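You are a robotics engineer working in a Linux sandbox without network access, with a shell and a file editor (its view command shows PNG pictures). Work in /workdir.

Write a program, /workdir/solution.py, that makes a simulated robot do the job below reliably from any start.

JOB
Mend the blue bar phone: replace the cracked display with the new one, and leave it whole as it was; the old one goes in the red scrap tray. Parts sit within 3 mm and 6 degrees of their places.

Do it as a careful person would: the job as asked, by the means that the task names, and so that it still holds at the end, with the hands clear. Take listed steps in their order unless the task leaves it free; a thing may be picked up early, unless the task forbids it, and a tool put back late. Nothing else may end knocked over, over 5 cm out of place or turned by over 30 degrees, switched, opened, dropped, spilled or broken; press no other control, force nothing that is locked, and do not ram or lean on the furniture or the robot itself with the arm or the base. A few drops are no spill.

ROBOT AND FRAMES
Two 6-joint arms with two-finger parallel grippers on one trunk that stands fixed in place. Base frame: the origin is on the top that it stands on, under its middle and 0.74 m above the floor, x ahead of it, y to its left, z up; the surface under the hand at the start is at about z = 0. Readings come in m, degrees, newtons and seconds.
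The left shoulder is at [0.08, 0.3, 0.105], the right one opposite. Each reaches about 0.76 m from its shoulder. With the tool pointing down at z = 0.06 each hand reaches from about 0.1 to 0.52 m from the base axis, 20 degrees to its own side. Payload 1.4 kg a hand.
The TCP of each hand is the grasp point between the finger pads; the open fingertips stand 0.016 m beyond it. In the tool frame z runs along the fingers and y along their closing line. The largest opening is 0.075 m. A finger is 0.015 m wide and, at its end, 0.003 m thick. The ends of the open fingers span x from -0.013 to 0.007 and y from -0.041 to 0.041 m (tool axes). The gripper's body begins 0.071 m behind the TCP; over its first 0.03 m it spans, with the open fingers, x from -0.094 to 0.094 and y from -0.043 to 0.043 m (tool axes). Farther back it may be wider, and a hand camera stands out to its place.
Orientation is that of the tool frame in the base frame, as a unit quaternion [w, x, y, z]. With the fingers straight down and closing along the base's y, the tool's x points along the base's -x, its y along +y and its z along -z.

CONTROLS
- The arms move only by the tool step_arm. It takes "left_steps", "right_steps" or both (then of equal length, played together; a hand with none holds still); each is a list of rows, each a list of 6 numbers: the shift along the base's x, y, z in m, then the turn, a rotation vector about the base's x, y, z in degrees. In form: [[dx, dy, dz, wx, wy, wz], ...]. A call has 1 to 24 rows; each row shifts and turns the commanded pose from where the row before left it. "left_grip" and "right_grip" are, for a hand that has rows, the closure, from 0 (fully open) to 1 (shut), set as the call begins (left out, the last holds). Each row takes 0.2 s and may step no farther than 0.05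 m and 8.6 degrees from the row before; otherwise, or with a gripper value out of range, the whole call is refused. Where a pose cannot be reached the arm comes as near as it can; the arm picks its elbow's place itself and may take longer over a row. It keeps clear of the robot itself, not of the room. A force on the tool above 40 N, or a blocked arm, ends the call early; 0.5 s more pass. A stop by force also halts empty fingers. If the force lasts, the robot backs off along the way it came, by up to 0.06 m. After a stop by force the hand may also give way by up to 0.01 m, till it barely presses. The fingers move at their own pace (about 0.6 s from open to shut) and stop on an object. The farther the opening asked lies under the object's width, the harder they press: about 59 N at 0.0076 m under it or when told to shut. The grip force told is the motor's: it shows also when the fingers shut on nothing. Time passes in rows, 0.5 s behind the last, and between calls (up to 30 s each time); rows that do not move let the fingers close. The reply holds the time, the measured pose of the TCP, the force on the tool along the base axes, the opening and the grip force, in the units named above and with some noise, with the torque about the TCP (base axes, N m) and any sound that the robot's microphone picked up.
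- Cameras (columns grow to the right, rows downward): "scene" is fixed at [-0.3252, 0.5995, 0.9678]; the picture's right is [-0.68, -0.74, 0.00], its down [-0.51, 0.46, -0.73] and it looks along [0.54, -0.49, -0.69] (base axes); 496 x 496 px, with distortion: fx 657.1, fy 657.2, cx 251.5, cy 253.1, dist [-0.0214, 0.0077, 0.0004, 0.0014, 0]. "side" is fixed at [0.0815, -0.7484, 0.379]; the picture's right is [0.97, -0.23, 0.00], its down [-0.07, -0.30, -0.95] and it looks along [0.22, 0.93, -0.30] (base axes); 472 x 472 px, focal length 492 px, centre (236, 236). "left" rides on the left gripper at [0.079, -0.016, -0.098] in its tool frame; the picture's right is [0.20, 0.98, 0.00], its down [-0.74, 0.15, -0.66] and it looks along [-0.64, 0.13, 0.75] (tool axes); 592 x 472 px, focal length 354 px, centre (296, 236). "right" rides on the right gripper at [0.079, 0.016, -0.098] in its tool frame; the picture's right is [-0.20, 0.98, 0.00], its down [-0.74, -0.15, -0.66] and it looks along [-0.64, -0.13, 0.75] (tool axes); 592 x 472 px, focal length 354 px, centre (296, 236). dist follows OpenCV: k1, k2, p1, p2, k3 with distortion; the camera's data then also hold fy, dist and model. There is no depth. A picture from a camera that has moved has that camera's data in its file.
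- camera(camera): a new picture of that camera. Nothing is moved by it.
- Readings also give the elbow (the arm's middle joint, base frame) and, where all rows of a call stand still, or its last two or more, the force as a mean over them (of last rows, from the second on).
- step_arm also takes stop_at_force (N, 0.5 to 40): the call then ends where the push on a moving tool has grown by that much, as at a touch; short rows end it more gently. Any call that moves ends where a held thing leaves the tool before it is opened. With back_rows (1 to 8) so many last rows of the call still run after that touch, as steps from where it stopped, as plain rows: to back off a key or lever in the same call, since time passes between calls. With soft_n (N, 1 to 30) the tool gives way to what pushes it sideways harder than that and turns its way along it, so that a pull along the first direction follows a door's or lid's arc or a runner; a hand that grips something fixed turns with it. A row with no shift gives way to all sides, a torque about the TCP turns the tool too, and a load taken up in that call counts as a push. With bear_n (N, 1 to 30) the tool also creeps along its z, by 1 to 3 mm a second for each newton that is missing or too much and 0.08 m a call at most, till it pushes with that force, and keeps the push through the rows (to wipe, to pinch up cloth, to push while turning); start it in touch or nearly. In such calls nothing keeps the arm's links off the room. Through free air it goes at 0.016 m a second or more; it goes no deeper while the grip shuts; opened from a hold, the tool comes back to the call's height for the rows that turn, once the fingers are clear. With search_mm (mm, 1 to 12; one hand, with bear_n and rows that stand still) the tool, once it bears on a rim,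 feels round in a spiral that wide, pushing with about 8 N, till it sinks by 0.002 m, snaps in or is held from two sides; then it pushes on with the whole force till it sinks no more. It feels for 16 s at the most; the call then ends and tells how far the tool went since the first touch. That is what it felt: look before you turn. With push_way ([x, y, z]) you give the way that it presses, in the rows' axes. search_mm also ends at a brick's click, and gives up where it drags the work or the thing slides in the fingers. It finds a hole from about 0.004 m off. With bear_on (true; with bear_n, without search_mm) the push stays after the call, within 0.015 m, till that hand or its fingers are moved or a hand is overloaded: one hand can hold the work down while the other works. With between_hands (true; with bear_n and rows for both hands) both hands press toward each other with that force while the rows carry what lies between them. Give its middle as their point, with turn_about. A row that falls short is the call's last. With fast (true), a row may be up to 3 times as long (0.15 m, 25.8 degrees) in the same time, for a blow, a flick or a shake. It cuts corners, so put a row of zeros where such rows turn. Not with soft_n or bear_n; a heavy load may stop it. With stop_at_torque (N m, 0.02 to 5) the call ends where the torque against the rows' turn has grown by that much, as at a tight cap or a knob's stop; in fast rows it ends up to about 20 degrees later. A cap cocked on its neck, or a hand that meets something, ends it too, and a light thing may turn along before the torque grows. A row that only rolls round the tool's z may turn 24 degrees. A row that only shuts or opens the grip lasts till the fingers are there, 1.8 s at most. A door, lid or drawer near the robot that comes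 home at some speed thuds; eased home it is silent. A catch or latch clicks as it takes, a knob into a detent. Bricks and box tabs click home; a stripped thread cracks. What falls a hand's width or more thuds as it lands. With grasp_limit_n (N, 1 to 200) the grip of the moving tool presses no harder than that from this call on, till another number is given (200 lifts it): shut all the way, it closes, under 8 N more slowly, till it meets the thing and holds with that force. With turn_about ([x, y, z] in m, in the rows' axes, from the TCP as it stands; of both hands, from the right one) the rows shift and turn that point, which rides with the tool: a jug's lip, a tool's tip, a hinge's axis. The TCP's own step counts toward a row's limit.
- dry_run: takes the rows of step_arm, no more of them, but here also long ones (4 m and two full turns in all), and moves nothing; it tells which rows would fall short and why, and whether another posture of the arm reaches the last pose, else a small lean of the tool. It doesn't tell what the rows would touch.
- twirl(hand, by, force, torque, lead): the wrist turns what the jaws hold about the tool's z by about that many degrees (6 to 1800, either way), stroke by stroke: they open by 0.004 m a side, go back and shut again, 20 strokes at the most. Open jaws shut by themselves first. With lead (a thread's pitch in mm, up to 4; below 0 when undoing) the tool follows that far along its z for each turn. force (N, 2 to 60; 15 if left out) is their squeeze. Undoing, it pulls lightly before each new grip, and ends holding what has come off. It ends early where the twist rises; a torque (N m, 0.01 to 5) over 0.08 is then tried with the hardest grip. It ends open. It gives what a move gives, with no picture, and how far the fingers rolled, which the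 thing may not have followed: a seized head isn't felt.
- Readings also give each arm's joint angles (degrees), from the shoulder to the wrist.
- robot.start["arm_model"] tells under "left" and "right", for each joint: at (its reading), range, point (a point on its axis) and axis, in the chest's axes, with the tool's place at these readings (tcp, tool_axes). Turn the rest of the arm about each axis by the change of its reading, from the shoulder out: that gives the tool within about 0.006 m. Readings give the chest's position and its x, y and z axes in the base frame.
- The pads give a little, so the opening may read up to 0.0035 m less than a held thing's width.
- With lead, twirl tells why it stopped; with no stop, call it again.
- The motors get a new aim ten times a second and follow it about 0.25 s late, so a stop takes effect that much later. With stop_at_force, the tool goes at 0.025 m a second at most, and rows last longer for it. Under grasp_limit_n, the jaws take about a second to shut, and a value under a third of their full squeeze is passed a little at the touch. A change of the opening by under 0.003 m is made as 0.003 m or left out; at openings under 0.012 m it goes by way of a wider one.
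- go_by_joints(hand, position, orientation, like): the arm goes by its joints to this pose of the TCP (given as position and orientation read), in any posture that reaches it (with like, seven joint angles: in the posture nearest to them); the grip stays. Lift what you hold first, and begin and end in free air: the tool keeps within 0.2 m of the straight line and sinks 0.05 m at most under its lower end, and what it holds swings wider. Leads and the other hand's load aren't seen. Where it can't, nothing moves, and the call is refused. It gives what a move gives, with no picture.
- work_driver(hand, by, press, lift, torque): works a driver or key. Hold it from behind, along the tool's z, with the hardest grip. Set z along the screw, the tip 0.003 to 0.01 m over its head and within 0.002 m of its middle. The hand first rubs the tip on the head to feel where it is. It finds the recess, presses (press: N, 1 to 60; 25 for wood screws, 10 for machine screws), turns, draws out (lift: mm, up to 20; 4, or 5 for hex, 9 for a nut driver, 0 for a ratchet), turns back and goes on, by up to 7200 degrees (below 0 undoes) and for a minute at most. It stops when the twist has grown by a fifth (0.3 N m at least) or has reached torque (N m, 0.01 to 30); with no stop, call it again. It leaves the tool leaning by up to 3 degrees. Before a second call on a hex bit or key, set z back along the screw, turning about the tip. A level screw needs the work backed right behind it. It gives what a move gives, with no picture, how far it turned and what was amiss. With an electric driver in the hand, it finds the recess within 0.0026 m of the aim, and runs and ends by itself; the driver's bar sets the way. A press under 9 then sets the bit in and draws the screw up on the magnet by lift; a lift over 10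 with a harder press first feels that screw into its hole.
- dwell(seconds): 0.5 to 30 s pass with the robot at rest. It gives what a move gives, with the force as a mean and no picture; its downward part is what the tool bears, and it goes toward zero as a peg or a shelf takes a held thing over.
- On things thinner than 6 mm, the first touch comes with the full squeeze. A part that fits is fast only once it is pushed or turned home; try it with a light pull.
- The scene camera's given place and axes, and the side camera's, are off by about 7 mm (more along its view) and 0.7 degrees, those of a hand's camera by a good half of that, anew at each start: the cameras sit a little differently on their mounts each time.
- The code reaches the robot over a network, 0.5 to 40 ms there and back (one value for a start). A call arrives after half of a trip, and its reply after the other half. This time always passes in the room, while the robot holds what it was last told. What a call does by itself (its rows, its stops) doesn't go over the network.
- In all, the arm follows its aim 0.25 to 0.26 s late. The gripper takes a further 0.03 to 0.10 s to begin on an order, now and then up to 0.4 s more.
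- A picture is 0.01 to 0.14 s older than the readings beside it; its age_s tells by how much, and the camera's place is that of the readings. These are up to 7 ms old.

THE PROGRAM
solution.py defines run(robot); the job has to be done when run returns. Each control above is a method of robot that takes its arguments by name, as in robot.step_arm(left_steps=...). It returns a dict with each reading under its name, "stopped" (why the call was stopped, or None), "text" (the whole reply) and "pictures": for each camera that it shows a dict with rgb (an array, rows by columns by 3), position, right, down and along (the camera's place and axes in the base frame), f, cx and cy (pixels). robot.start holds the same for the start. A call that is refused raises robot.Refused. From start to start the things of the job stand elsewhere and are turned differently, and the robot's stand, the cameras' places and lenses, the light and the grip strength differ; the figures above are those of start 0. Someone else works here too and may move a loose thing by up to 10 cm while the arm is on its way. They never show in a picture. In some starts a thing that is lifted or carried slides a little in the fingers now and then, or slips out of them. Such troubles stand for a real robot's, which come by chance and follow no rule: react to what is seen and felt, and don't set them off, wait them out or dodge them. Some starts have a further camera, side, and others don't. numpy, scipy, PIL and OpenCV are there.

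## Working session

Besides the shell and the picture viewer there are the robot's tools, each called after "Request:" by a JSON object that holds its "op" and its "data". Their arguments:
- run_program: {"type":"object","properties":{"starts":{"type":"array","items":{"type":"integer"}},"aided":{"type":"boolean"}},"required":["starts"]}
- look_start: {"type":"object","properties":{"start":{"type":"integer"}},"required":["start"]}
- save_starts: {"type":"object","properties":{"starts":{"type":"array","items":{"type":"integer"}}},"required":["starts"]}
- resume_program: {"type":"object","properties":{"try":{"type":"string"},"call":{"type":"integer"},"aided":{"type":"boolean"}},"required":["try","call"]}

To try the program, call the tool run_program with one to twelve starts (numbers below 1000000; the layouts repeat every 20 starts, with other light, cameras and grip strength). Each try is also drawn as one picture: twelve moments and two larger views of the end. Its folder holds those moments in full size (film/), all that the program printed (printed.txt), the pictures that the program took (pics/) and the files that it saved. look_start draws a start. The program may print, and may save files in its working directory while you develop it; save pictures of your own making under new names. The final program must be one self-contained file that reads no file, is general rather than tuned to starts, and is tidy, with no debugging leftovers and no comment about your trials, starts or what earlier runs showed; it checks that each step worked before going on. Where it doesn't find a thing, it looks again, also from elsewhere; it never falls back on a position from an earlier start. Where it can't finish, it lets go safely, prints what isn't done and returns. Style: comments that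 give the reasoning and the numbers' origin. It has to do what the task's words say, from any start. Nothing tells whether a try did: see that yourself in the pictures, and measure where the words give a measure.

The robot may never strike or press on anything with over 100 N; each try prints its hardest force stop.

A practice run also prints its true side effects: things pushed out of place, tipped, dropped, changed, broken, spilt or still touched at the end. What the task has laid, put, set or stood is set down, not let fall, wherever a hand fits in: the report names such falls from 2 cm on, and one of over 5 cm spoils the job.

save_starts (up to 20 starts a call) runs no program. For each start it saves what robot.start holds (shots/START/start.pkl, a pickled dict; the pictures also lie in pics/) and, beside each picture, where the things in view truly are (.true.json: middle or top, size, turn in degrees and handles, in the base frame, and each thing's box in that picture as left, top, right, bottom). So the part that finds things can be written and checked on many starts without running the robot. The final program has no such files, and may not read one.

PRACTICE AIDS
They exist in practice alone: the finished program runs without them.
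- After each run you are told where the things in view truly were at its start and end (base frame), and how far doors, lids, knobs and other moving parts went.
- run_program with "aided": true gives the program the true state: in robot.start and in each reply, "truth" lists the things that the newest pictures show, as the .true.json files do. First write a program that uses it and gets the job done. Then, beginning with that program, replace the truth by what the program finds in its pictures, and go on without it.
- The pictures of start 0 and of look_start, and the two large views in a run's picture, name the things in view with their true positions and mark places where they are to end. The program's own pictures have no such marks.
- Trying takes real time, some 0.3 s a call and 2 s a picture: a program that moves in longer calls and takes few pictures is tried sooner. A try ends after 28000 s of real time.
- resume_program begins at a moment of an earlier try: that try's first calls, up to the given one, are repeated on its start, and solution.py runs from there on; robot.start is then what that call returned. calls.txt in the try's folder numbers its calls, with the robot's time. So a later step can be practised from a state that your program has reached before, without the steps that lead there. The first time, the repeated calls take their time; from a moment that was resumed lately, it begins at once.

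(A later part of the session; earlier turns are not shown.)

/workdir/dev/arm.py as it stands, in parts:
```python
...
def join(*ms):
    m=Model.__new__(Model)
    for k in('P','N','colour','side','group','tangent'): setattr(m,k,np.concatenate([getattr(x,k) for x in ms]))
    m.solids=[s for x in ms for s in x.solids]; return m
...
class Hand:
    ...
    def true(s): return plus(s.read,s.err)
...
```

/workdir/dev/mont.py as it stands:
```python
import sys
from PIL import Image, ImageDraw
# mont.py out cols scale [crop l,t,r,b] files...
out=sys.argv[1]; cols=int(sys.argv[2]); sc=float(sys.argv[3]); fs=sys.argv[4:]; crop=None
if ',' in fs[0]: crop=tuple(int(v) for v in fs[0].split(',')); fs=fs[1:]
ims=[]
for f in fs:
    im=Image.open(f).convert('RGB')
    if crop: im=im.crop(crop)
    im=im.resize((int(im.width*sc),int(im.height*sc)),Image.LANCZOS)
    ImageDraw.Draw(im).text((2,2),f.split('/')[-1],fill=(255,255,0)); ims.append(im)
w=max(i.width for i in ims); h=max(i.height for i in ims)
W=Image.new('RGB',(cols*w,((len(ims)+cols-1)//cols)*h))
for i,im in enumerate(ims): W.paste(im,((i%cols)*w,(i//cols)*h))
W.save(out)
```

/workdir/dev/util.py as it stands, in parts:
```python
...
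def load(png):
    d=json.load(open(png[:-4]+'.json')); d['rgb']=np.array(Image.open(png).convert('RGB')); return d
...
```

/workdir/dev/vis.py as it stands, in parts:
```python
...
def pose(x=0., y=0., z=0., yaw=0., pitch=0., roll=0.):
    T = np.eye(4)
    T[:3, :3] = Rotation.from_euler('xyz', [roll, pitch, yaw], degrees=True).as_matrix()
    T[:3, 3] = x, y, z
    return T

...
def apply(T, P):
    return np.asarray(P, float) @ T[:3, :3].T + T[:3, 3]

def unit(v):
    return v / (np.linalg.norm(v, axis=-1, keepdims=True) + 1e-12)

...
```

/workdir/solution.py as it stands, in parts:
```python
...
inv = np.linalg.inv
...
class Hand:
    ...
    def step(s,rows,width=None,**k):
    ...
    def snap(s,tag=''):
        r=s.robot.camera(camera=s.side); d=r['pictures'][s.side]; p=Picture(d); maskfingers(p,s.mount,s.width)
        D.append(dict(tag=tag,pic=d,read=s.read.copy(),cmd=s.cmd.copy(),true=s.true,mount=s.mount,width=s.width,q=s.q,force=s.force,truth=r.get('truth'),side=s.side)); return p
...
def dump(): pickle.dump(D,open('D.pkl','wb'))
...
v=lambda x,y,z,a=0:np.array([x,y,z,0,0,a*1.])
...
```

```bash
cd /workdir/dev
python - <<'E'
import json,glob
for s in range(20):
    T={}
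    for f in glob.glob(f'../shots/{s}/pics/*.true.json'):
        j=json.load(open(f)); j=j if isinstance(j,list) else j.get('things',j)
        for t in j: T[t['name']]=t
    g=lambda n:(' %s(%d,%d,%d)'%(n.split()[0][:5],T[n]['centre'][0]*1e3,T[n]['centre'][1]*1e3,T[n]['yaw']+90) if n in T else '')
    print(s,''.join(g(n) for n in('rear housing','new display','red scrap tray','bar phone leaflet','screen press leaflet','gold phone body','red pressure plate')))
print(T.keys()); print(T['new display'])
E
grep -h -A0 "STOP" ../runs/014_start0/printed.txt | head -2; grep -n "held thing\|force on the tool" -r ../runs/014_start0/calls.txt | head -3; python mont.py /tmp/m.png 3 1 ../shots/0/pics/*scene.png ../shots/18/pics/*scene.png ../shots/11/pics/*scene.png ../shots/7/pics/*scene.png ../shots/17/pics/*scene.png ../shots/5/pics/*scene.png
```

```text
0  rear(356,-130,0) new(388,10,136) red(218,88,-25) bar(617,25,1) scree(619,-545,0) gold(296,-530,0) red(451,-570,90)
1  rear(356,-80,0) new(304,87,177) red(235,214,-32) bar(619,-19,-1) scree(619,-495,0) gold(296,-480,0) red(451,-520,90)
2  rear(306,-130,0) new(460,-168,-43) red(221,41,234) bar(561,95,-2) scree(569,-545,0) gold(246,-530,0) red(401,-570,90)
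3  rear(356,-80,0) new(350,-199,185) red(231,332,25) bar(581,95,1) scree(619,-495,0) gold(296,-480,0) red(451,-520,90)
4  rear(306,-130,0) new(200,-56,-37) red(266,245,17) bar(442,130,-3) scree(569,-545,0) gold(246,-530,0) red(401,-570,90)
5  rear(256,-80,0) new(81,61,215) red(263,144,-28) bar(483,-25,-7) scree(519,-495,0) gold(196,-480,0) red(351,-520,90)
6  rear(206,-30,0) new(253,-119,-64) red(248,131,238) bar(454,7,1) scree(469,-445,0) gold(146,-430,0) red(301,-470,90)
7  rear(256,120,0) new(257,337,77) red(77,494,5) bar(495,365,2) scree(519,-295,0) gold(196,-280,0) red(351,-320,90)
8  rear(356,-130,0) new(119,-40,135) red(294,152,193) bar(565,-38,-8) scree(619,-545,0) gold(296,-530,0) red(451,-570,90)
9  rear(256,-130,0) new(339,-29,266) red(244,258,18) bar(520,15,0) scree(519,-545,0) gold(196,-530,0) red(351,-570,90)
10  rear(256,-80,0) new(232,112,210) red(273,243,-2) bar(478,158,-10) scree(519,-495,0) gold(196,-480,0) red(351,-520,90)
11  rear(356,-130,0) new(429,86,-55) red(317,128,14) bar(588,37,2) scree(619,-545,0) gold(296,-530,0) red(451,-570,90)
12  rear(356,-80,0) new(127,-15,-78) red(271,56,238) bar(566,181,-3) scree(619,-495,0) gold(296,-480,0) red(451,-520,90)
13  rear(306,-130,0) new(303,-39,21) red(163,239,3) bar(526,-99,-4) scree(569,-545,0) gold(246,-530,0) red(401,-570,90)
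14  rear(356,-80,0) new(392,96,-87) red(283,151,156) bar(579,85,-9) scree(619,-495,0) gold(296,-480,0) red(451,-520,90)
15  rear(356,-80,0) new(509,-154,164) red(249,31,-5) bar(555,161,2) scree(619,-495,0) gold(296,-480,0) red(451,-520,90)
16  rear(206,-30,0) new(111,-118,73) red(192,153,250) bar(415,32,9) scree(469,-445,0) gold(146,-430,0) red(301,-470,90)
17  rear(356,220,0) new(209,382,-12) red(185,592,19) bar(542,478,0) scree(619,-195,0) gold(296,-180,0) red(451,-220,90)
18  rear(206,-130,0) new(188,-2,210) red(138,172,34) bar(411,-84,-5) scree(469,-545,0) gold(146,-530,0) red(301,-570,90)
19  rear(256,-80,0) new(263,101,202) red(276,221,-3) bar(474,185,-2) scree(519,-495,0) gold(196,-480,0) red(351,-520,90)
dict_keys(['new display', 'call key strip', 'number keypad', 'rear housing', 'steel inner frame', 'blue front cover', 'cracked display', 'scrap tray', 'red scrap tray', 'bar phone leaflet', 'screen press leaflet', 'red pressure plate', 'gold phone body', 'new white screen'])
{'name': 'new display', 'centre': [0.263, 0.101, 0.003], 'size': [0.04, 0.044, 0.006], 'yaw': 112.0, 'tilt': 0, 'foot_top_z': [0.0, 0.006]}
STOP stopped in row 5 (right hand): the held thing left the tool; the commanded pose 
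```

View /tmp/m.png

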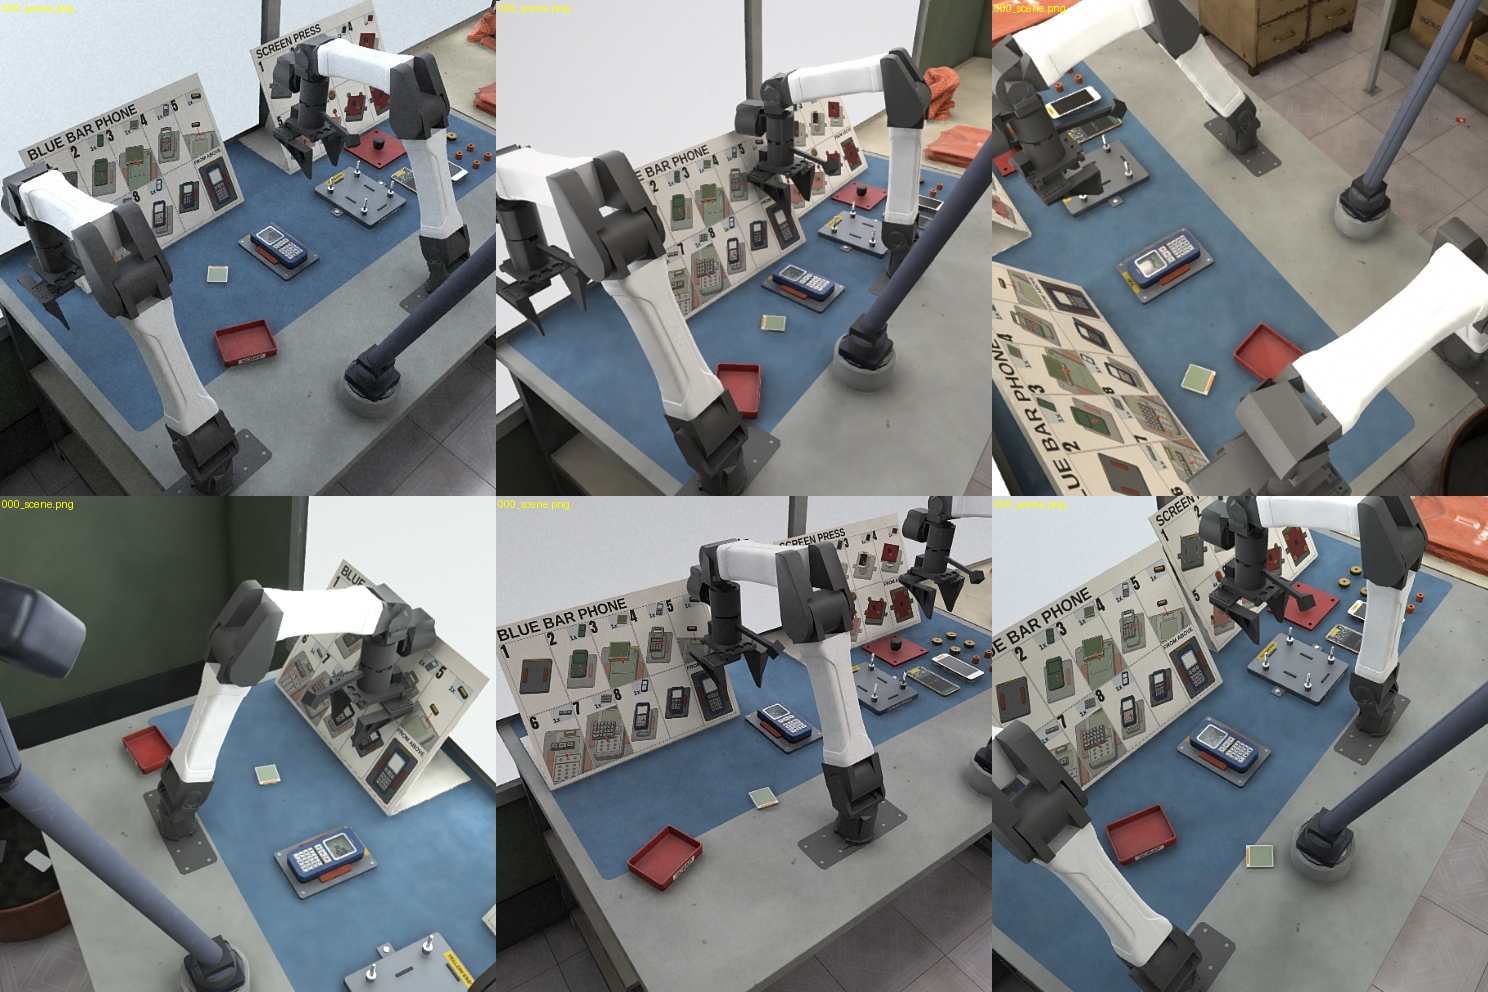

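```bash
mkdir -p /workdir/dev/src; cd /workdir/dev; cat > k1.py <<'E'
from util import *
exec(open('vis.py').read())
S=pickle.load(open('../shots/0/start.pkl','rb')); print(S.keys()); print(S['chest position'] if 'chest position' in S else '')
DOWN=pose(pitch=180)
def diff(A,B): return np.r_[A[:3,3]-B[:3,3],Rot.from_matrix(A[:3,:3]@B[:3,:3].T).as_rotvec(degrees=True)]
def ik(m,T):
    keep=[i for i,a in enumerate(m['axis']) if np.any(a)]
    ax=unit(np.array(m['axis'])[keep]); pt=np.array(m['point'])[keep]*1e3+[0,0,105.1]; at=np.array(m['at'])[keep]; rng=np.array(m['range'])[keep]
    T0=np.eye(4); T0[:3,:3]=np.array(m['tool_axes']).T; T0[:3,3]=np.array(m['tcp'])*1e3+[0,0,105.1]
    d=np.degrees(np.arctan2(T[1,3]-pt[0,1],T[0,3]-pt[0,0])); yaw=np.degrees(np.arctan2(-T[1,0],-T[0,0]))
    q=np.array([d,20,90,70,90,(d-yaw+180)%360-180])
    for it in range(30):
        X=np.eye(4); A=[];P=[]
        for i in range(6):
            A.append(X[:3,:3]@ax[i]); P.append(apply(X,pt[i]))
            R=cv2.Rodrigues(ax[i]*np.radians(q[i]-at[i]))[0]; M=np.eye(4); M[:3,:3]=R; M[:3,3]=pt[i]-R@pt[i]; X=X@M
        X=X@T0; e=diff(T,X)
        if abs(e).max()<.2: break
        J=np.r_[np.radians(np.cross(A,X[:3,3]-P)).T,np.array(A).T]
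        q=q+np.clip(np.linalg.solve(J.T@J+1e-3*np.eye(6),J.T@e),-25,25)
    return q,min((q-rng[:,0]).min(),(rng[:,1]-q).min()) if abs(e).max()<.2 else -99,it
m=S['arm_model']['right']
for z in(20,60,100,150,200,250):
    print(z,[ (r,int(ik(m,pose(60+r,-300,z)@DOWN)[1])) for r in(60,100,130,160,200,250,300,350,400,440,470)])
for z in(20,60,100):
  for tilt in(10,20,30,40):
    print(z,tilt,[ (r,int(ik(m,pose(60+r,-300,z,pitch=-tilt)@DOWN)[1])) for r in(440,470,500,530,560,590)])
print(ik(m,pose(220,-300,200)@DOWN),ik(m,pose(160,-300,60)@DOWN))
E
python k1.py
```

```text
dict_keys(['stopped', 'text', 'clock', 'left_position', 'left_orientation', 'left_contact_force', 'left_moment', 'left_grip_width', 'left_grip_force', 'left_joint angles', 'left_elbow', 'right_position', 'right_orientation', 'right_contact_force', 'right_moment', 'right_grip_width', 'right_grip_force', 'right_joint angles', 'right_elbow', 'chest position', 'chest axes', 'pictures', 'arm_model'])
[-0.0, -0.0, 0.1051]
20 [(60, 21), (100, 26), (130, 31), (160, 36), (200, 37), (250, 36), (300, 33), (350, 28), (400, 21), (440, 12), (470, -99)]
60 [(60, 13), (100, 20), (130, 23), (160, 25), (200, 27), (250, 27), (300, 24), (350, 20), (400, 12), (440, 2), (470, -99)]
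100 [(60, 4), (100, 10), (130, 14), (160, 16), (200, 17), (250, 18), (300, 16), (350, 11), (400, 3), (440, -99), (470, -99)]
150 [(60, -5), (100, 0), (130, 2), (160, 5), (200, 6), (250, 6), (300, 4), (350, 0), (400, -13), (440, -99), (470, -99)]
200 [(60, -14), (100, -10), (130, -7), (160, -6), (200, -4), (250, -5), (300, -8), (350, -16), (400, -99), (440, -99), (470, -99)]
250 [(60, -24), (100, -20), (130, -18), (160, -17), (200, -16), (250, -18), (300, -25), (350, -99), (400, -99), (440, -99), (470, -99)]
20 10 [(440, 31), (470, 24), (500, 14), (530, -99), (560, -99), (590, -99)]
20 20 [(440, 47), (470, 43), (500, 38), (530, 30), (560, -99), (590, -99)]
20 30 [(440, 64), (470, 61), (500, 57), (530, 52), (560, 46), (590, 31)]
20 40 [(440, 59), (470, 67), (500, 75), (530, 72), (560, 67), (590, 61)]
60 10 [(440, 22), (470, 15), (500, -99), (530, -99), (560, -99), (590, -99)]
60 20 [(440, 39), (470, 35), (500, 29), (530, 19), (560, -99), (590, -99)]
60 30 [(440, 55), (470, 53), (500, 49), (530, 44), (560, 37), (590, -99)]
60 40 [(440, 64), (470, 70), (500, 67), (530, 64), (560, 59), (590, 53)]
100 10 [(440, 12), (470, 2), (500, -99), (530, -99), (560, -99), (590, -99)]
100 20 [(440, 30), (470, 26), (500, 19), (530, -99), (560, -99), (590, -99)]
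100 30 [(440, 47), (470, 44), (500, 40), (530, 35), (560, 24), (590, -99)]
100 40 [(440, 63), (470, 61), (500, 59), (530, 55), (560, 51), (590, 44)]
(array([  0.  , -12.28,  98.21,  94.07,  90.  ,   0.01]), np.float64(-6.074615500252989), 4) (array([  0.01, -28.38, 140.59,  67.8 ,  90.  ,   0.01]), np.float64(20.203351725958086), 3)
```

```bash
cd /workdir/dev/src; cat > a_geom.py <<'E'
"""Replace the cracked display of the blue bar phone.

The phone is a stack: rear housing (fast in its holder), display, steel frame (which carries the keys and the
earpiece) and front cover. So cover and frame are laid on the table, the cracked display goes into the scrap
tray, the new one into its seat, and frame and cover are pressed back on until they snap.

The arms are soft and their readings are off by millimetres and degrees, while the parts fit to half a millimetre.
So every grasp and every fit is steered by the hand's own camera: edge models of the things are fitted to its
pictures, which tells where they are relative to the fingers and to each other.

Lengths are in mm, angles in degrees, forces in N. A pose is a 4 x 4 matrix, in the base frame unless said otherwise.
"""
import itertools

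import cv2
import numpy as np
from numpy.linalg import inv, norm
from scipy import fft
from scipy.spatial.transform import Rotation


class Failure(Exception):
    """A step that could not be done, however it was tried."""


# ---------------------------------------------------------------- geometry

def pose(x=0., y=0., z=0., yaw=0., pitch=0.):
    T = np.eye(4)
    T[:3, :3] = Rotation.from_euler('yz', [pitch, yaw], degrees=True).as_matrix()
    T[:3, 3] = x, y, z
    return T


def plus(T, step):
    """T shifted by step[:3] and turned about its own origin by the rotation vector step[3:]."""
    X = T.copy()
    X[:3, 3] += step[:3]
    X[:3, :3] = cv2.Rodrigues(np.radians(step[3:]))[0] @ T[:3, :3]
    return X


def minus(A, B):
    """The step that takes B to A."""
    return np.r_[A[:3, 3] - B[:3, 3], Rotation.from_matrix(A[:3, :3] @ B[:3, :3].T).as_rotvec(degrees=True)]


def twist(step):
    return plus(np.eye(4), step)


def offset(A, B):
    """The step that takes B to A, along the axes of B."""
    return minus(inv(B) @ A, np.eye(4))


def at_height(T, z):
    return pose(z=z - T[2, 3]) @ T


def apply(T, points):
    return np.asarray(points, float) @ T[:3, :3].T + T[:3, 3]


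def unit(v):
    return v / (norm(v, axis=-1, keepdims=True) + 1e-12)


def wrap(angle):
    return (angle + 180) % 360 - 180


def bearing(v):
    return np.degrees(np.arctan2(v[1], v[0]))


def apart(A, B):
    """Distance of two poses as seen from above."""
    return norm(A[:2, 3] - B[:2, 3])


def outside(box, points):
    """Signed distance from a rounded box (middle x, middle y, length, width, corner radius), seen from above."""
    x, y, length, width, radius = box
    d = abs(points[..., :2] - [x, y]) - [length / 2 - radius, width / 2 - radius]
    return norm(np.maximum(d, 0), axis=-1) + np.minimum(d.max(-1), 0) - radius


def outline(box, spacing=1.6):
    """Points round a rounded box, and the outward normal at each."""
    x, y, length, width, radius = box
    a, b = length / 2 - radius, width / 2 - radius
    middles = lambda n: (np.arange(n) + .5) / max(n, 1)
    long, short = (2 * middles(round(2 * half / spacing)) - 1 for half in (a, b))
    arc = middles(max(1, round(np.pi / 2 * radius / spacing))) * np.pi / 2
    half = ([(a, b * t, 1, 0) for t in short] + [(a, b, np.cos(t), np.sin(t)) for t in arc]
            + [(a * t, b, 0, 1) for t in long] + [(-a, b, -np.sin(t), np.cos(t)) for t in arc])
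    both = np.r_[half, np.negative(half)]
    return both[:, :2] + radius * both[:, 2:] + [x, y], both[:, 2:]


E
cat > b_models.py <<'E'
# ---------------------------------------------------------------- what the things look like

# How the inside of an outline differs from what lies round it, as weights on red, green and blue. Shiny things
# and edges against an unknown ground may differ either way.
ANY, LIGHT, DARK = (0, 0, 0), (.33, .34, .33), (-.33, -.34, -.33)
RED, BLUE, GREEN, GLASS = (1, 0, -1), (-1, 0, 1), (-.5, 1, -.5), (-.5, 0, -.5)
# The foot of a wall shows only on the side that faces the camera; a top edge in one colour only on the far side.
ALL, NEAR, FAR = 0, 1, -1


class Model:
    """Edges (box, height, contrast, side) to look for, and solids (box, bottom, top, holes...) that hide things.

    The origin lies under the middle of the thing, x points to the phone's display end.
    """

    def __init__(self, edges, solids):
        rows = []
        for box, z, contrast, side in edges:
            rows += [(*p, z, *n, 0, *contrast, side) for p, n in zip(*outline(box))]
        self.points, self.normals, self.contrast, side = np.split(np.array(rows, float), [3, 6, 9], axis=1)
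        self.tangents, self.side = np.cross([0, 0, 1], self.normals), side[:, 0]
        self.solids, self.box = solids, solids[0][0]

    def hides(self, points, eye):
        """Which points lie behind this thing, or within a millimetre of its silhouette, as seen from eye."""
        hidden = np.zeros(len(points), bool)
        for box, bottom, top, *holes in self.solids:
            for z in np.linspace(bottom, top, 4):
                rise = z - points[:, 2]
                crossing = points + (eye - points) * (rise / (eye[2] - points[:, 2]))[:, None]
                margin = np.clip(rise - 1, -.2, 1)
                inside = outside(box, crossing) < margin
                for hole in holes:
                    inside &= outside(hole, crossing) > -margin
                hidden |= inside & (rise > .3)
        return hidden


def disc(x, y, diameter):
    return x, y, diameter, diameter, diameter / 2


# All sizes were measured by triangulation, from hand-camera pictures of the parts taken from many sides.
PLATE, HOUSING = (0, 0, 149, 99.65, 5.9), (0, 0, 126, 55.7, 10.1)
RAILS = [(0, y, 59.9, 11.1, 2.7) for y in (-34.8, 34.8)]
RIM_OUT, RIM_IN = (24, 0, 47.4, 43.75, 1), (24, 0, 44.9, 41, .5)      # the low white rim round the display's seat
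HOLDER = Model(
    [(PLATE, 7.6, ANY, ALL), (HOUSING, 8.8, DARK, NEAR), ((0, 0, 122.8, 52.6, 8.6), 16.3, GREEN, ALL),
     (RIM_OUT, 17.6, LIGHT, FAR), (RIM_IN, 17.6, DARK, NEAR)]
    + [(disc(x, y, 5.9), 9.2, LIGHT, ALL) for x in (-66.2, 66.2) for y in (-42.2, 42.2)]
    + [(rail, z, RED, side) for rail in RAILS for z, side in ((13.2, FAR), (8.6, NEAR))]
    + [(disc(-50.2 + 10.41 * i, y, 6.1), 16.2, LIGHT, ALL) for i in range(5) for y in (-13.6, 0, 13.6)],
    [(PLATE, 0, 7.6), (HOUSING, 8, 16.2)] + [(rail, 8, 13.2) for rail in RAILS])

PANEL = (0, 0, 43.9, 39.6, .5)
DISPLAY = Model([(PANEL, 5.3, ANY, FAR), (PANEL, 0, ANY, NEAR), ((2.3, 0, 35.9, 36.1, .5), 5.3, GLASS, ALL),
                 ((-19.35, 0, 3.5, 27.1, .5), 5.3, RED, ALL)], [(PANEL, 0, 5.3)])

STEEL, WINDOW = (0, 0, 118.6, 51.35, 6.3), (25.6, 0, 35.2, 35.9, 1)
KEYS = ([(-48.48 + 9.03 * i, y, 7.68, 11.71, 2.55) for i in range(4) for y in (-13.08, 0, 13.08)]
        + [(-7, -13.57, 10.6, 10.7, 2.55), (-7, 13.57, 10.6, 10.7, 2.55), (-7, 0, 11.7, 13.65, 2.55)])
FRAME = Model(
    [(STEEL, 6.35, ANY, ALL), (WINDOW, 6.35, ANY, NEAR), ((51.4, 0, 4.3, 15.7, 1.5), 11, RED, ALL),
     (disc(-6.6, -13.6, 4.46), 12.9, RED, ALL), (disc(-6.6, 13.6, 4.46), 12.9, GREEN, ALL)]
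    + [(key, 12.9, LIGHT, FAR) for key in KEYS],
    [(STEEL, 0, 6.35, WINDOW), ((-27, 0, 52, 38, 2), 6.35, 12.9), ((51.4, 0, 9, 19, 2), 6.35, 11)])

SHELL, KEY_WINDOW, LENS = (0, 0, 126, 56.1, 10.7), (-26.9, 0, 53.7, 39.3, 3), (25.96, 0, 37.9, 38, 3.3)
COVER = Model([(SHELL, 12.4, ANY, FAR), (SHELL, 0, BLUE, NEAR), ((25.96, 0, 44.5, 44.6, 5.5), 12.7, RED, ALL),
               (LENS, 12.7, DARK, ALL), (KEY_WINDOW, 12.4, RED, NEAR)], [(SHELL, 0, 12.4, KEY_WINDOW, LENS)])

BIN, BIN_IN = (0, 0, 100, 75, 6), (0, 0, 94, 69, 3)
TRAY = Model([(BIN, 20, RED, FAR), (BIN, 0, RED, NEAR), (BIN_IN, 20, DARK, ALL)], [(BIN, 0, 20, BIN_IN)])


E
cat > d_arm.py <<'E'
# ---------------------------------------------------------------- the arms

DOWN = pose(pitch=180)      # fingers down, closing along y, the camera behind them and looking ahead
TIP = 16                    # the fingertips stand this far beyond the TCP
WIDE = 75                   # the largest opening
# The outline of a finger as its camera sees it: tool frame, y counted outward from the gripping face.
FINGER = np.array([[5, 7.63, -10.56], [5.6, 2.47, 15.98], [4.58, 0, 16.09], [-5.55, 0, 15.93], [-23.92, 0, -4.1]])
FINGER_ROOT = np.array([[-50, 0, -45], [-20, 30, -70], [12, 60, -50], [12, 42, -42]])
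BODY_ROW = 420              # from this row of a hand's picture on, the gripper's body is in the way


class Arm:
    """One arm with its hand and camera. `pose` is where the tool truly is, as far as the pictures have shown."""

    def __init__(self, robot, side):
        self.robot, self.side = robot, side
        self.take(robot.start)
        self.command = self.read.copy()
        self.error, self.levelled = np.zeros(6), False      # true pose less reading; has a picture shown it yet?
        self.mount = inv(self.read) @ camera_pose(robot.start['pictures'][side])
        self.sounds = ''
        model, chest = robot.start['arm_model'][side], np.multiply(robot.start['chest position'], 1000)
        real = np.any(model['axis'], axis=1)                # the list of seven has one joint that is not there
        self.axes, self.pivots = unit(np.array(model['axis'])[real]), np.array(model['point'])[real] * 1000 + chest
        self.angles, self.ranges = np.array(model['at'])[real], np.array(model['range'])[real]
        self.tool = pose(*(np.multiply(model['tcp'], 1000) + chest))
        self.tool[:3, :3] = np.transpose(model['tool_axes'])

    @property
    def pose(self):
        return plus(self.read, self.error)

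    def take(self, reply):
        self.read = pose(*np.multiply(reply[self.side + '_position'], 1000))
        self.read[:3, :3] = Rotation.from_quat(np.roll(reply[self.side + '_orientation'], -1)).as_matrix()
        self.force = np.array(reply[self.side + '_contact_force'])
        self.width = reply[self.side + '_grip_width'] * 1000

    def heading(self, T):
        """The bearing of a tool pose from the arm's foot, and how far the wrist is rolled from that bearing."""
        out = bearing(T[:3, 3] - self.pivots[0])
        return out, wrap(bearing(T[:3, 1]) - 90 - out)

    def slack(self, T):
        """Degrees that the joints have left to their limits at this tool pose; below 0 if it is out of reach."""
        out, roll = self.heading(T)
        q = np.array([out, 20, 90, 70, 90, -roll])          # elbow up, as the arms stand
        for _ in range(12):
            X, axes, pivots = np.eye(4), [], []
            for axis, pivot, angle in zip(self.axes, self.pivots, q - self.angles):
                axes.append(X[:3, :3] @ axis)
                pivots.append(apply(X, pivot))
                turn = twist(np.r_[0, 0, 0, axis * angle])
                turn[:3, 3] = pivot - apply(turn, pivot)
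                X = X @ turn
            X = X @ self.tool
            miss = minus(T, X)
            if abs(miss).max() < .3:
                return min((q - self.ranges[:, 0]).min(), (self.ranges[:, 1] - q).min())
            J = np.c_[np.radians(np.cross(axes, X[:3, 3] - pivots)), axes]
            q = q + np.clip(np.linalg.solve(J @ J.T + 1e-3 * np.eye(6), J @ miss), -25, 25)
        return -1

    def rows(self, poses):
        """The rows that lead the command through these poses, and where they leave it.

        The robot rounds each row to 0.1 mm; rounding here first keeps the command known.
        """
        rows, command = [], self.command
        for T in poses:
            row = minus(T, command).round(1)
            command = plus(command, row)
            rows.append((row / [1000, 1000, 1000, 1, 1, 1]).tolist())
        return rows, command

    def play(self, poses, **options):
        """Lead the command through these poses, 0.2 s each. False if the arm was stopped or fell short."""
        for first in range(0, len(poses), 24):
            rows, self.command = self.rows(poses[first:first + 24])
            reply = self.robot.step_arm(**{self.side + '_steps': rows}, **options)
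            self.take(reply)
            self.sounds += ' '.join(line for line in reply['text'].splitlines() if line.startswith('heard'))
            if reply['stopped'] or 'short by' in reply['text']:
                self.command = self.read.copy()             # the robot goes on from about where it is
                return False
        return True

    def line(self, A, B, pace):
        """Poses from A to B, pace mm or 6 degrees apart. The wrist cannot roll through its back, so it may have to
        take the long way round."""
        spin = sum(self.heading(B)) - sum(self.heading(A))
        rest = minus(plus(B, [0, 0, 0, 0, 0, -spin]), A)
        n = int(max(norm(rest[:3]) / pace, (abs(spin) + norm(rest[3:])) / 6)) + 1
        return [plus(plus(A, rest * t), [0, 0, 0, 0, 0, spin * t]) for t in np.arange(1, n + 1) / n]

    def path(self, stops, pace):
        poses = [self.command]
        for T in stops:
            poses += self.line(poses[-1], plus(T, -self.error), pace)
        return poses[1:]

    def move(self, *stops, pace=25):
        poses = self.path(stops, pace)
        return self.play(poses + poses[-1:])

    def shift(self, step, pace):
        """Move the command by a step, wherever the arm itself has got to."""
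        poses = self.line(self.command, plus(self.command, step), pace)
        return self.play(poses + poses[-1:])

    def settle(self, size=1.):
        """Friction leaves the tool up to 2.5 mm from its command; a dying shake of all joints brings it within 0.5."""
        out = unit(np.r_[(self.command[:3, 3] - self.pivots[0])[:2], 0])
        way = np.r_[1.2 * out + .8 * np.cross([0, 0, 1], out) + [0, 0, 1], 0, 0, 0] * size
        return self.play([plus(self.command, way * a) for a in (3.2, -2.5, 1.9, -1.4, 1, -.6, .3, 0, 0)])

    def grip(self, opening, force=200):
        return self.play([self.command] * 5, grasp_limit_n=force, **{self.side + '_grip': 1 - opening / WIDE})

    def fingers(self, shape):
        return [(shape + [0, self.width / 2, 0]) * [1, side, 1] for side in (1, -1)]

    def photo(self):
        """A new picture of the hand's camera, with the gripper masked out."""
        picture = Picture(self.robot.camera(camera=self.side)['pictures'][self.side], self.pose @ self.mount, self)
        for finger in self.fingers(np.r_[FINGER, FINGER_ROOT]):
            cv2.fillPoly(picture.mask, [picture.project(apply(self.pose, finger)).round().astype(np.int32)], 1)
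        picture.mask[BODY_ROW:] = 1
        picture.mask = cv2.dilate(picture.mask, np.ones((7, 7), np.uint8))
        return picture


E
cat > c_vision.py <<'E'
# ---------------------------------------------------------------- pictures

def camera_pose(data):
    T = pose(*np.multiply(data['position'], 1000))
    T[:3, :3] = Rotation.from_matrix(np.transpose([data['right'], data['down'], data['along']])).as_matrix()
    return T


class Picture:
    def __init__(self, data, camera, arm=None):
        self.data, self.camera, self.arm = data, camera, arm
        self.rgb = cv2.GaussianBlur(data['rgb'].astype(np.float32), (0, 0), .7)
        self.focal = np.array([data['f'], data.get('fy', data['f'])])
        self.centre = np.array([data['cx'], data['cy']])
        self.mask = np.zeros(self.rgb.shape[:2], np.uint8)

    def project(self, points):
        P = apply(inv(self.camera), points)
        return P[..., :2] / np.maximum(P[..., 2:], 1) * self.focal + self.centre


E
cat > ../s1.py <<'E'
import pickle
def run(robot):
    D=[]; arms=[Arm(robot,s) for s in('right','left')]
    park=lambda a,s:a.move(pose(190,s*400,145,s*35)@DOWN)
    for a,s in zip(arms,(-1,1)): a.move(pose(200,s*300,145)@DOWN); park(a,s)
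    r=robot.camera(camera='scene'); D.append(dict(side='scene',pic=r['pictures']['scene'],truth=r['truth']))
    for a,s in zip(arms,(-1,1)):
        for x,y,yaw in[(170,410,100),(190,400,45),(200,290,0),(200,230,-45),(250,120,-10),(220,150,-80),(210,130,-135)]:
            ok=a.move(pose(x,s*y,145,s*yaw)@DOWN); e=minus(a.read,a.command)
            if not ok or norm(e)>5: print(a.side,x,y,ok,e.round(1))
            r=robot.camera(camera=a.side); D.append(dict(side=a.side,pic=r['pictures'][a.side],read=a.read.copy(),width=a.width,truth=r['truth'],mount=a.mount))
        a.move(pose(200,s*290,145)@DOWN); park(a,s)
    for d in D: d['pic']=dict(d['pic'],rgb=cv2.imencode('.png',d['pic']['rgb'])[1])
    pickle.dump(D,open('S.pkl','wb'))
E
cat a_geom.py b_models.py c_vision.py d_arm.py ../s1.py > ../../solution.py; df -h /workdir | tail -1; du -sh ../../runs
```

```text
/dev/vda        252G  1.7G   80G   3% /
224M	../../runs
```

Request:
{"op": "run_program", "data": {"starts": [5], "aided": true}}

```text
start 5: the program ran to its end; ended at 59 s after 37 calls; force stops 0; side effects: none; picture: runs/015_start5/film.png
truly, at the start (base frame, m): new display middle [0.081, 0.061, 0.003], turned 125.0 degrees; call key strip middle [0.25, -0.08, 0.026], turned -90.0 degrees; number keypad middle [0.22, -0.08, 0.026], turned -90.0 degrees; rear housing middle [0.256, -0.08, 0.014], turned -90.0 degrees; steel inner frame middle [0.256, -0.08, 0.02], turned -90.0 degrees; blue front cover middle [0.256, -0.08, 0.023], turned -90.0 degrees; cracked display middle [0.28, -0.08, 0.019], turned -90.0 degrees; scrap tray top [0.263, 0.144, 0.004], turned -118.0 degrees; red scrap tray middle [0.263, 0.144, 0.01], turned -118.0 degrees; gold phone body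 middle [0.196, -0.48, 0.004], turned -90.0 degrees; red pressure plate middle [0.351, -0.52, 0.017], turned 0.0 degrees; screen press leaflet middle [0.519, -0.495, 0.133], turned -90.0 degrees; new white screen middle [0.196, -0.57, 0.015], turned -90.0 degrees; screen rest middle [0.196, -0.57, 0.007], turned -90.0 degrees; bar phone leaflet middle [0.483, -0.025, 0.133], turned -97.0 degrees
truly, at the end (base frame, m): new display middle [0.081, 0.061, 0.003], turned 125.0 degrees; call key strip middle [0.25, -0.08, 0.026], turned -90.0 degrees; number keypad middle [0.22, -0.08, 0.026], turned -90.0 degrees; rear housing middle [0.256, -0.08, 0.014], turned -90.0 degrees; steel inner frame middle [0.256, -0.08, 0.02], turned -90.0 degrees; blue front cover middle [0.256, -0.08, 0.023], turned -90.0 degrees; cracked display middle [0.28, -0.08, 0.019], turned -90.0 degrees; scrap tray top [0.263, 0.144, 0.004], turned -118.0 degrees; gold phone body middle [0.196, -0.48, 0.004], turned -90.0 degrees; new white screen middle [0.196, -0.57, 0.015], turned -90.0 degrees; screen rest middle [0.196, -0.57, 0.007], turned -90.0 degrees; red pressure plate middle [0.351, -0.52, 0.017], turned 0.0 degrees; red scrap tray middle [0.263, 0.144, 0.01], turned -118.0 degrees; screen press leaflet middle [0.519, -0.495, 0.133], turned -90.0 degrees
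```

```bash
cd /workdir; cat runs/015_start5/printed.txt; ls runs/015_start5 runs/015_start5/pics | head -30; cd dev; python mont.py /tmp/m.png 4 0.7 ../runs/015_start5/pics/*.png
```

```text
runs/015_start5:
S.pkl
calls.txt
film
film.png
pics
printed.txt
solution.py

runs/015_start5/pics:
000_left.json
000_left.png
000_right.json
000_right.png
000_scene.json
000_scene.png
000_side.json
000_side.png
006_scene.json
006_scene.png
008_right.json
008_right.png
011_right.json
011_right.png
013_right.json
013_right.png
015_right.json
015_right.png
018_right.json
018_right.png
```

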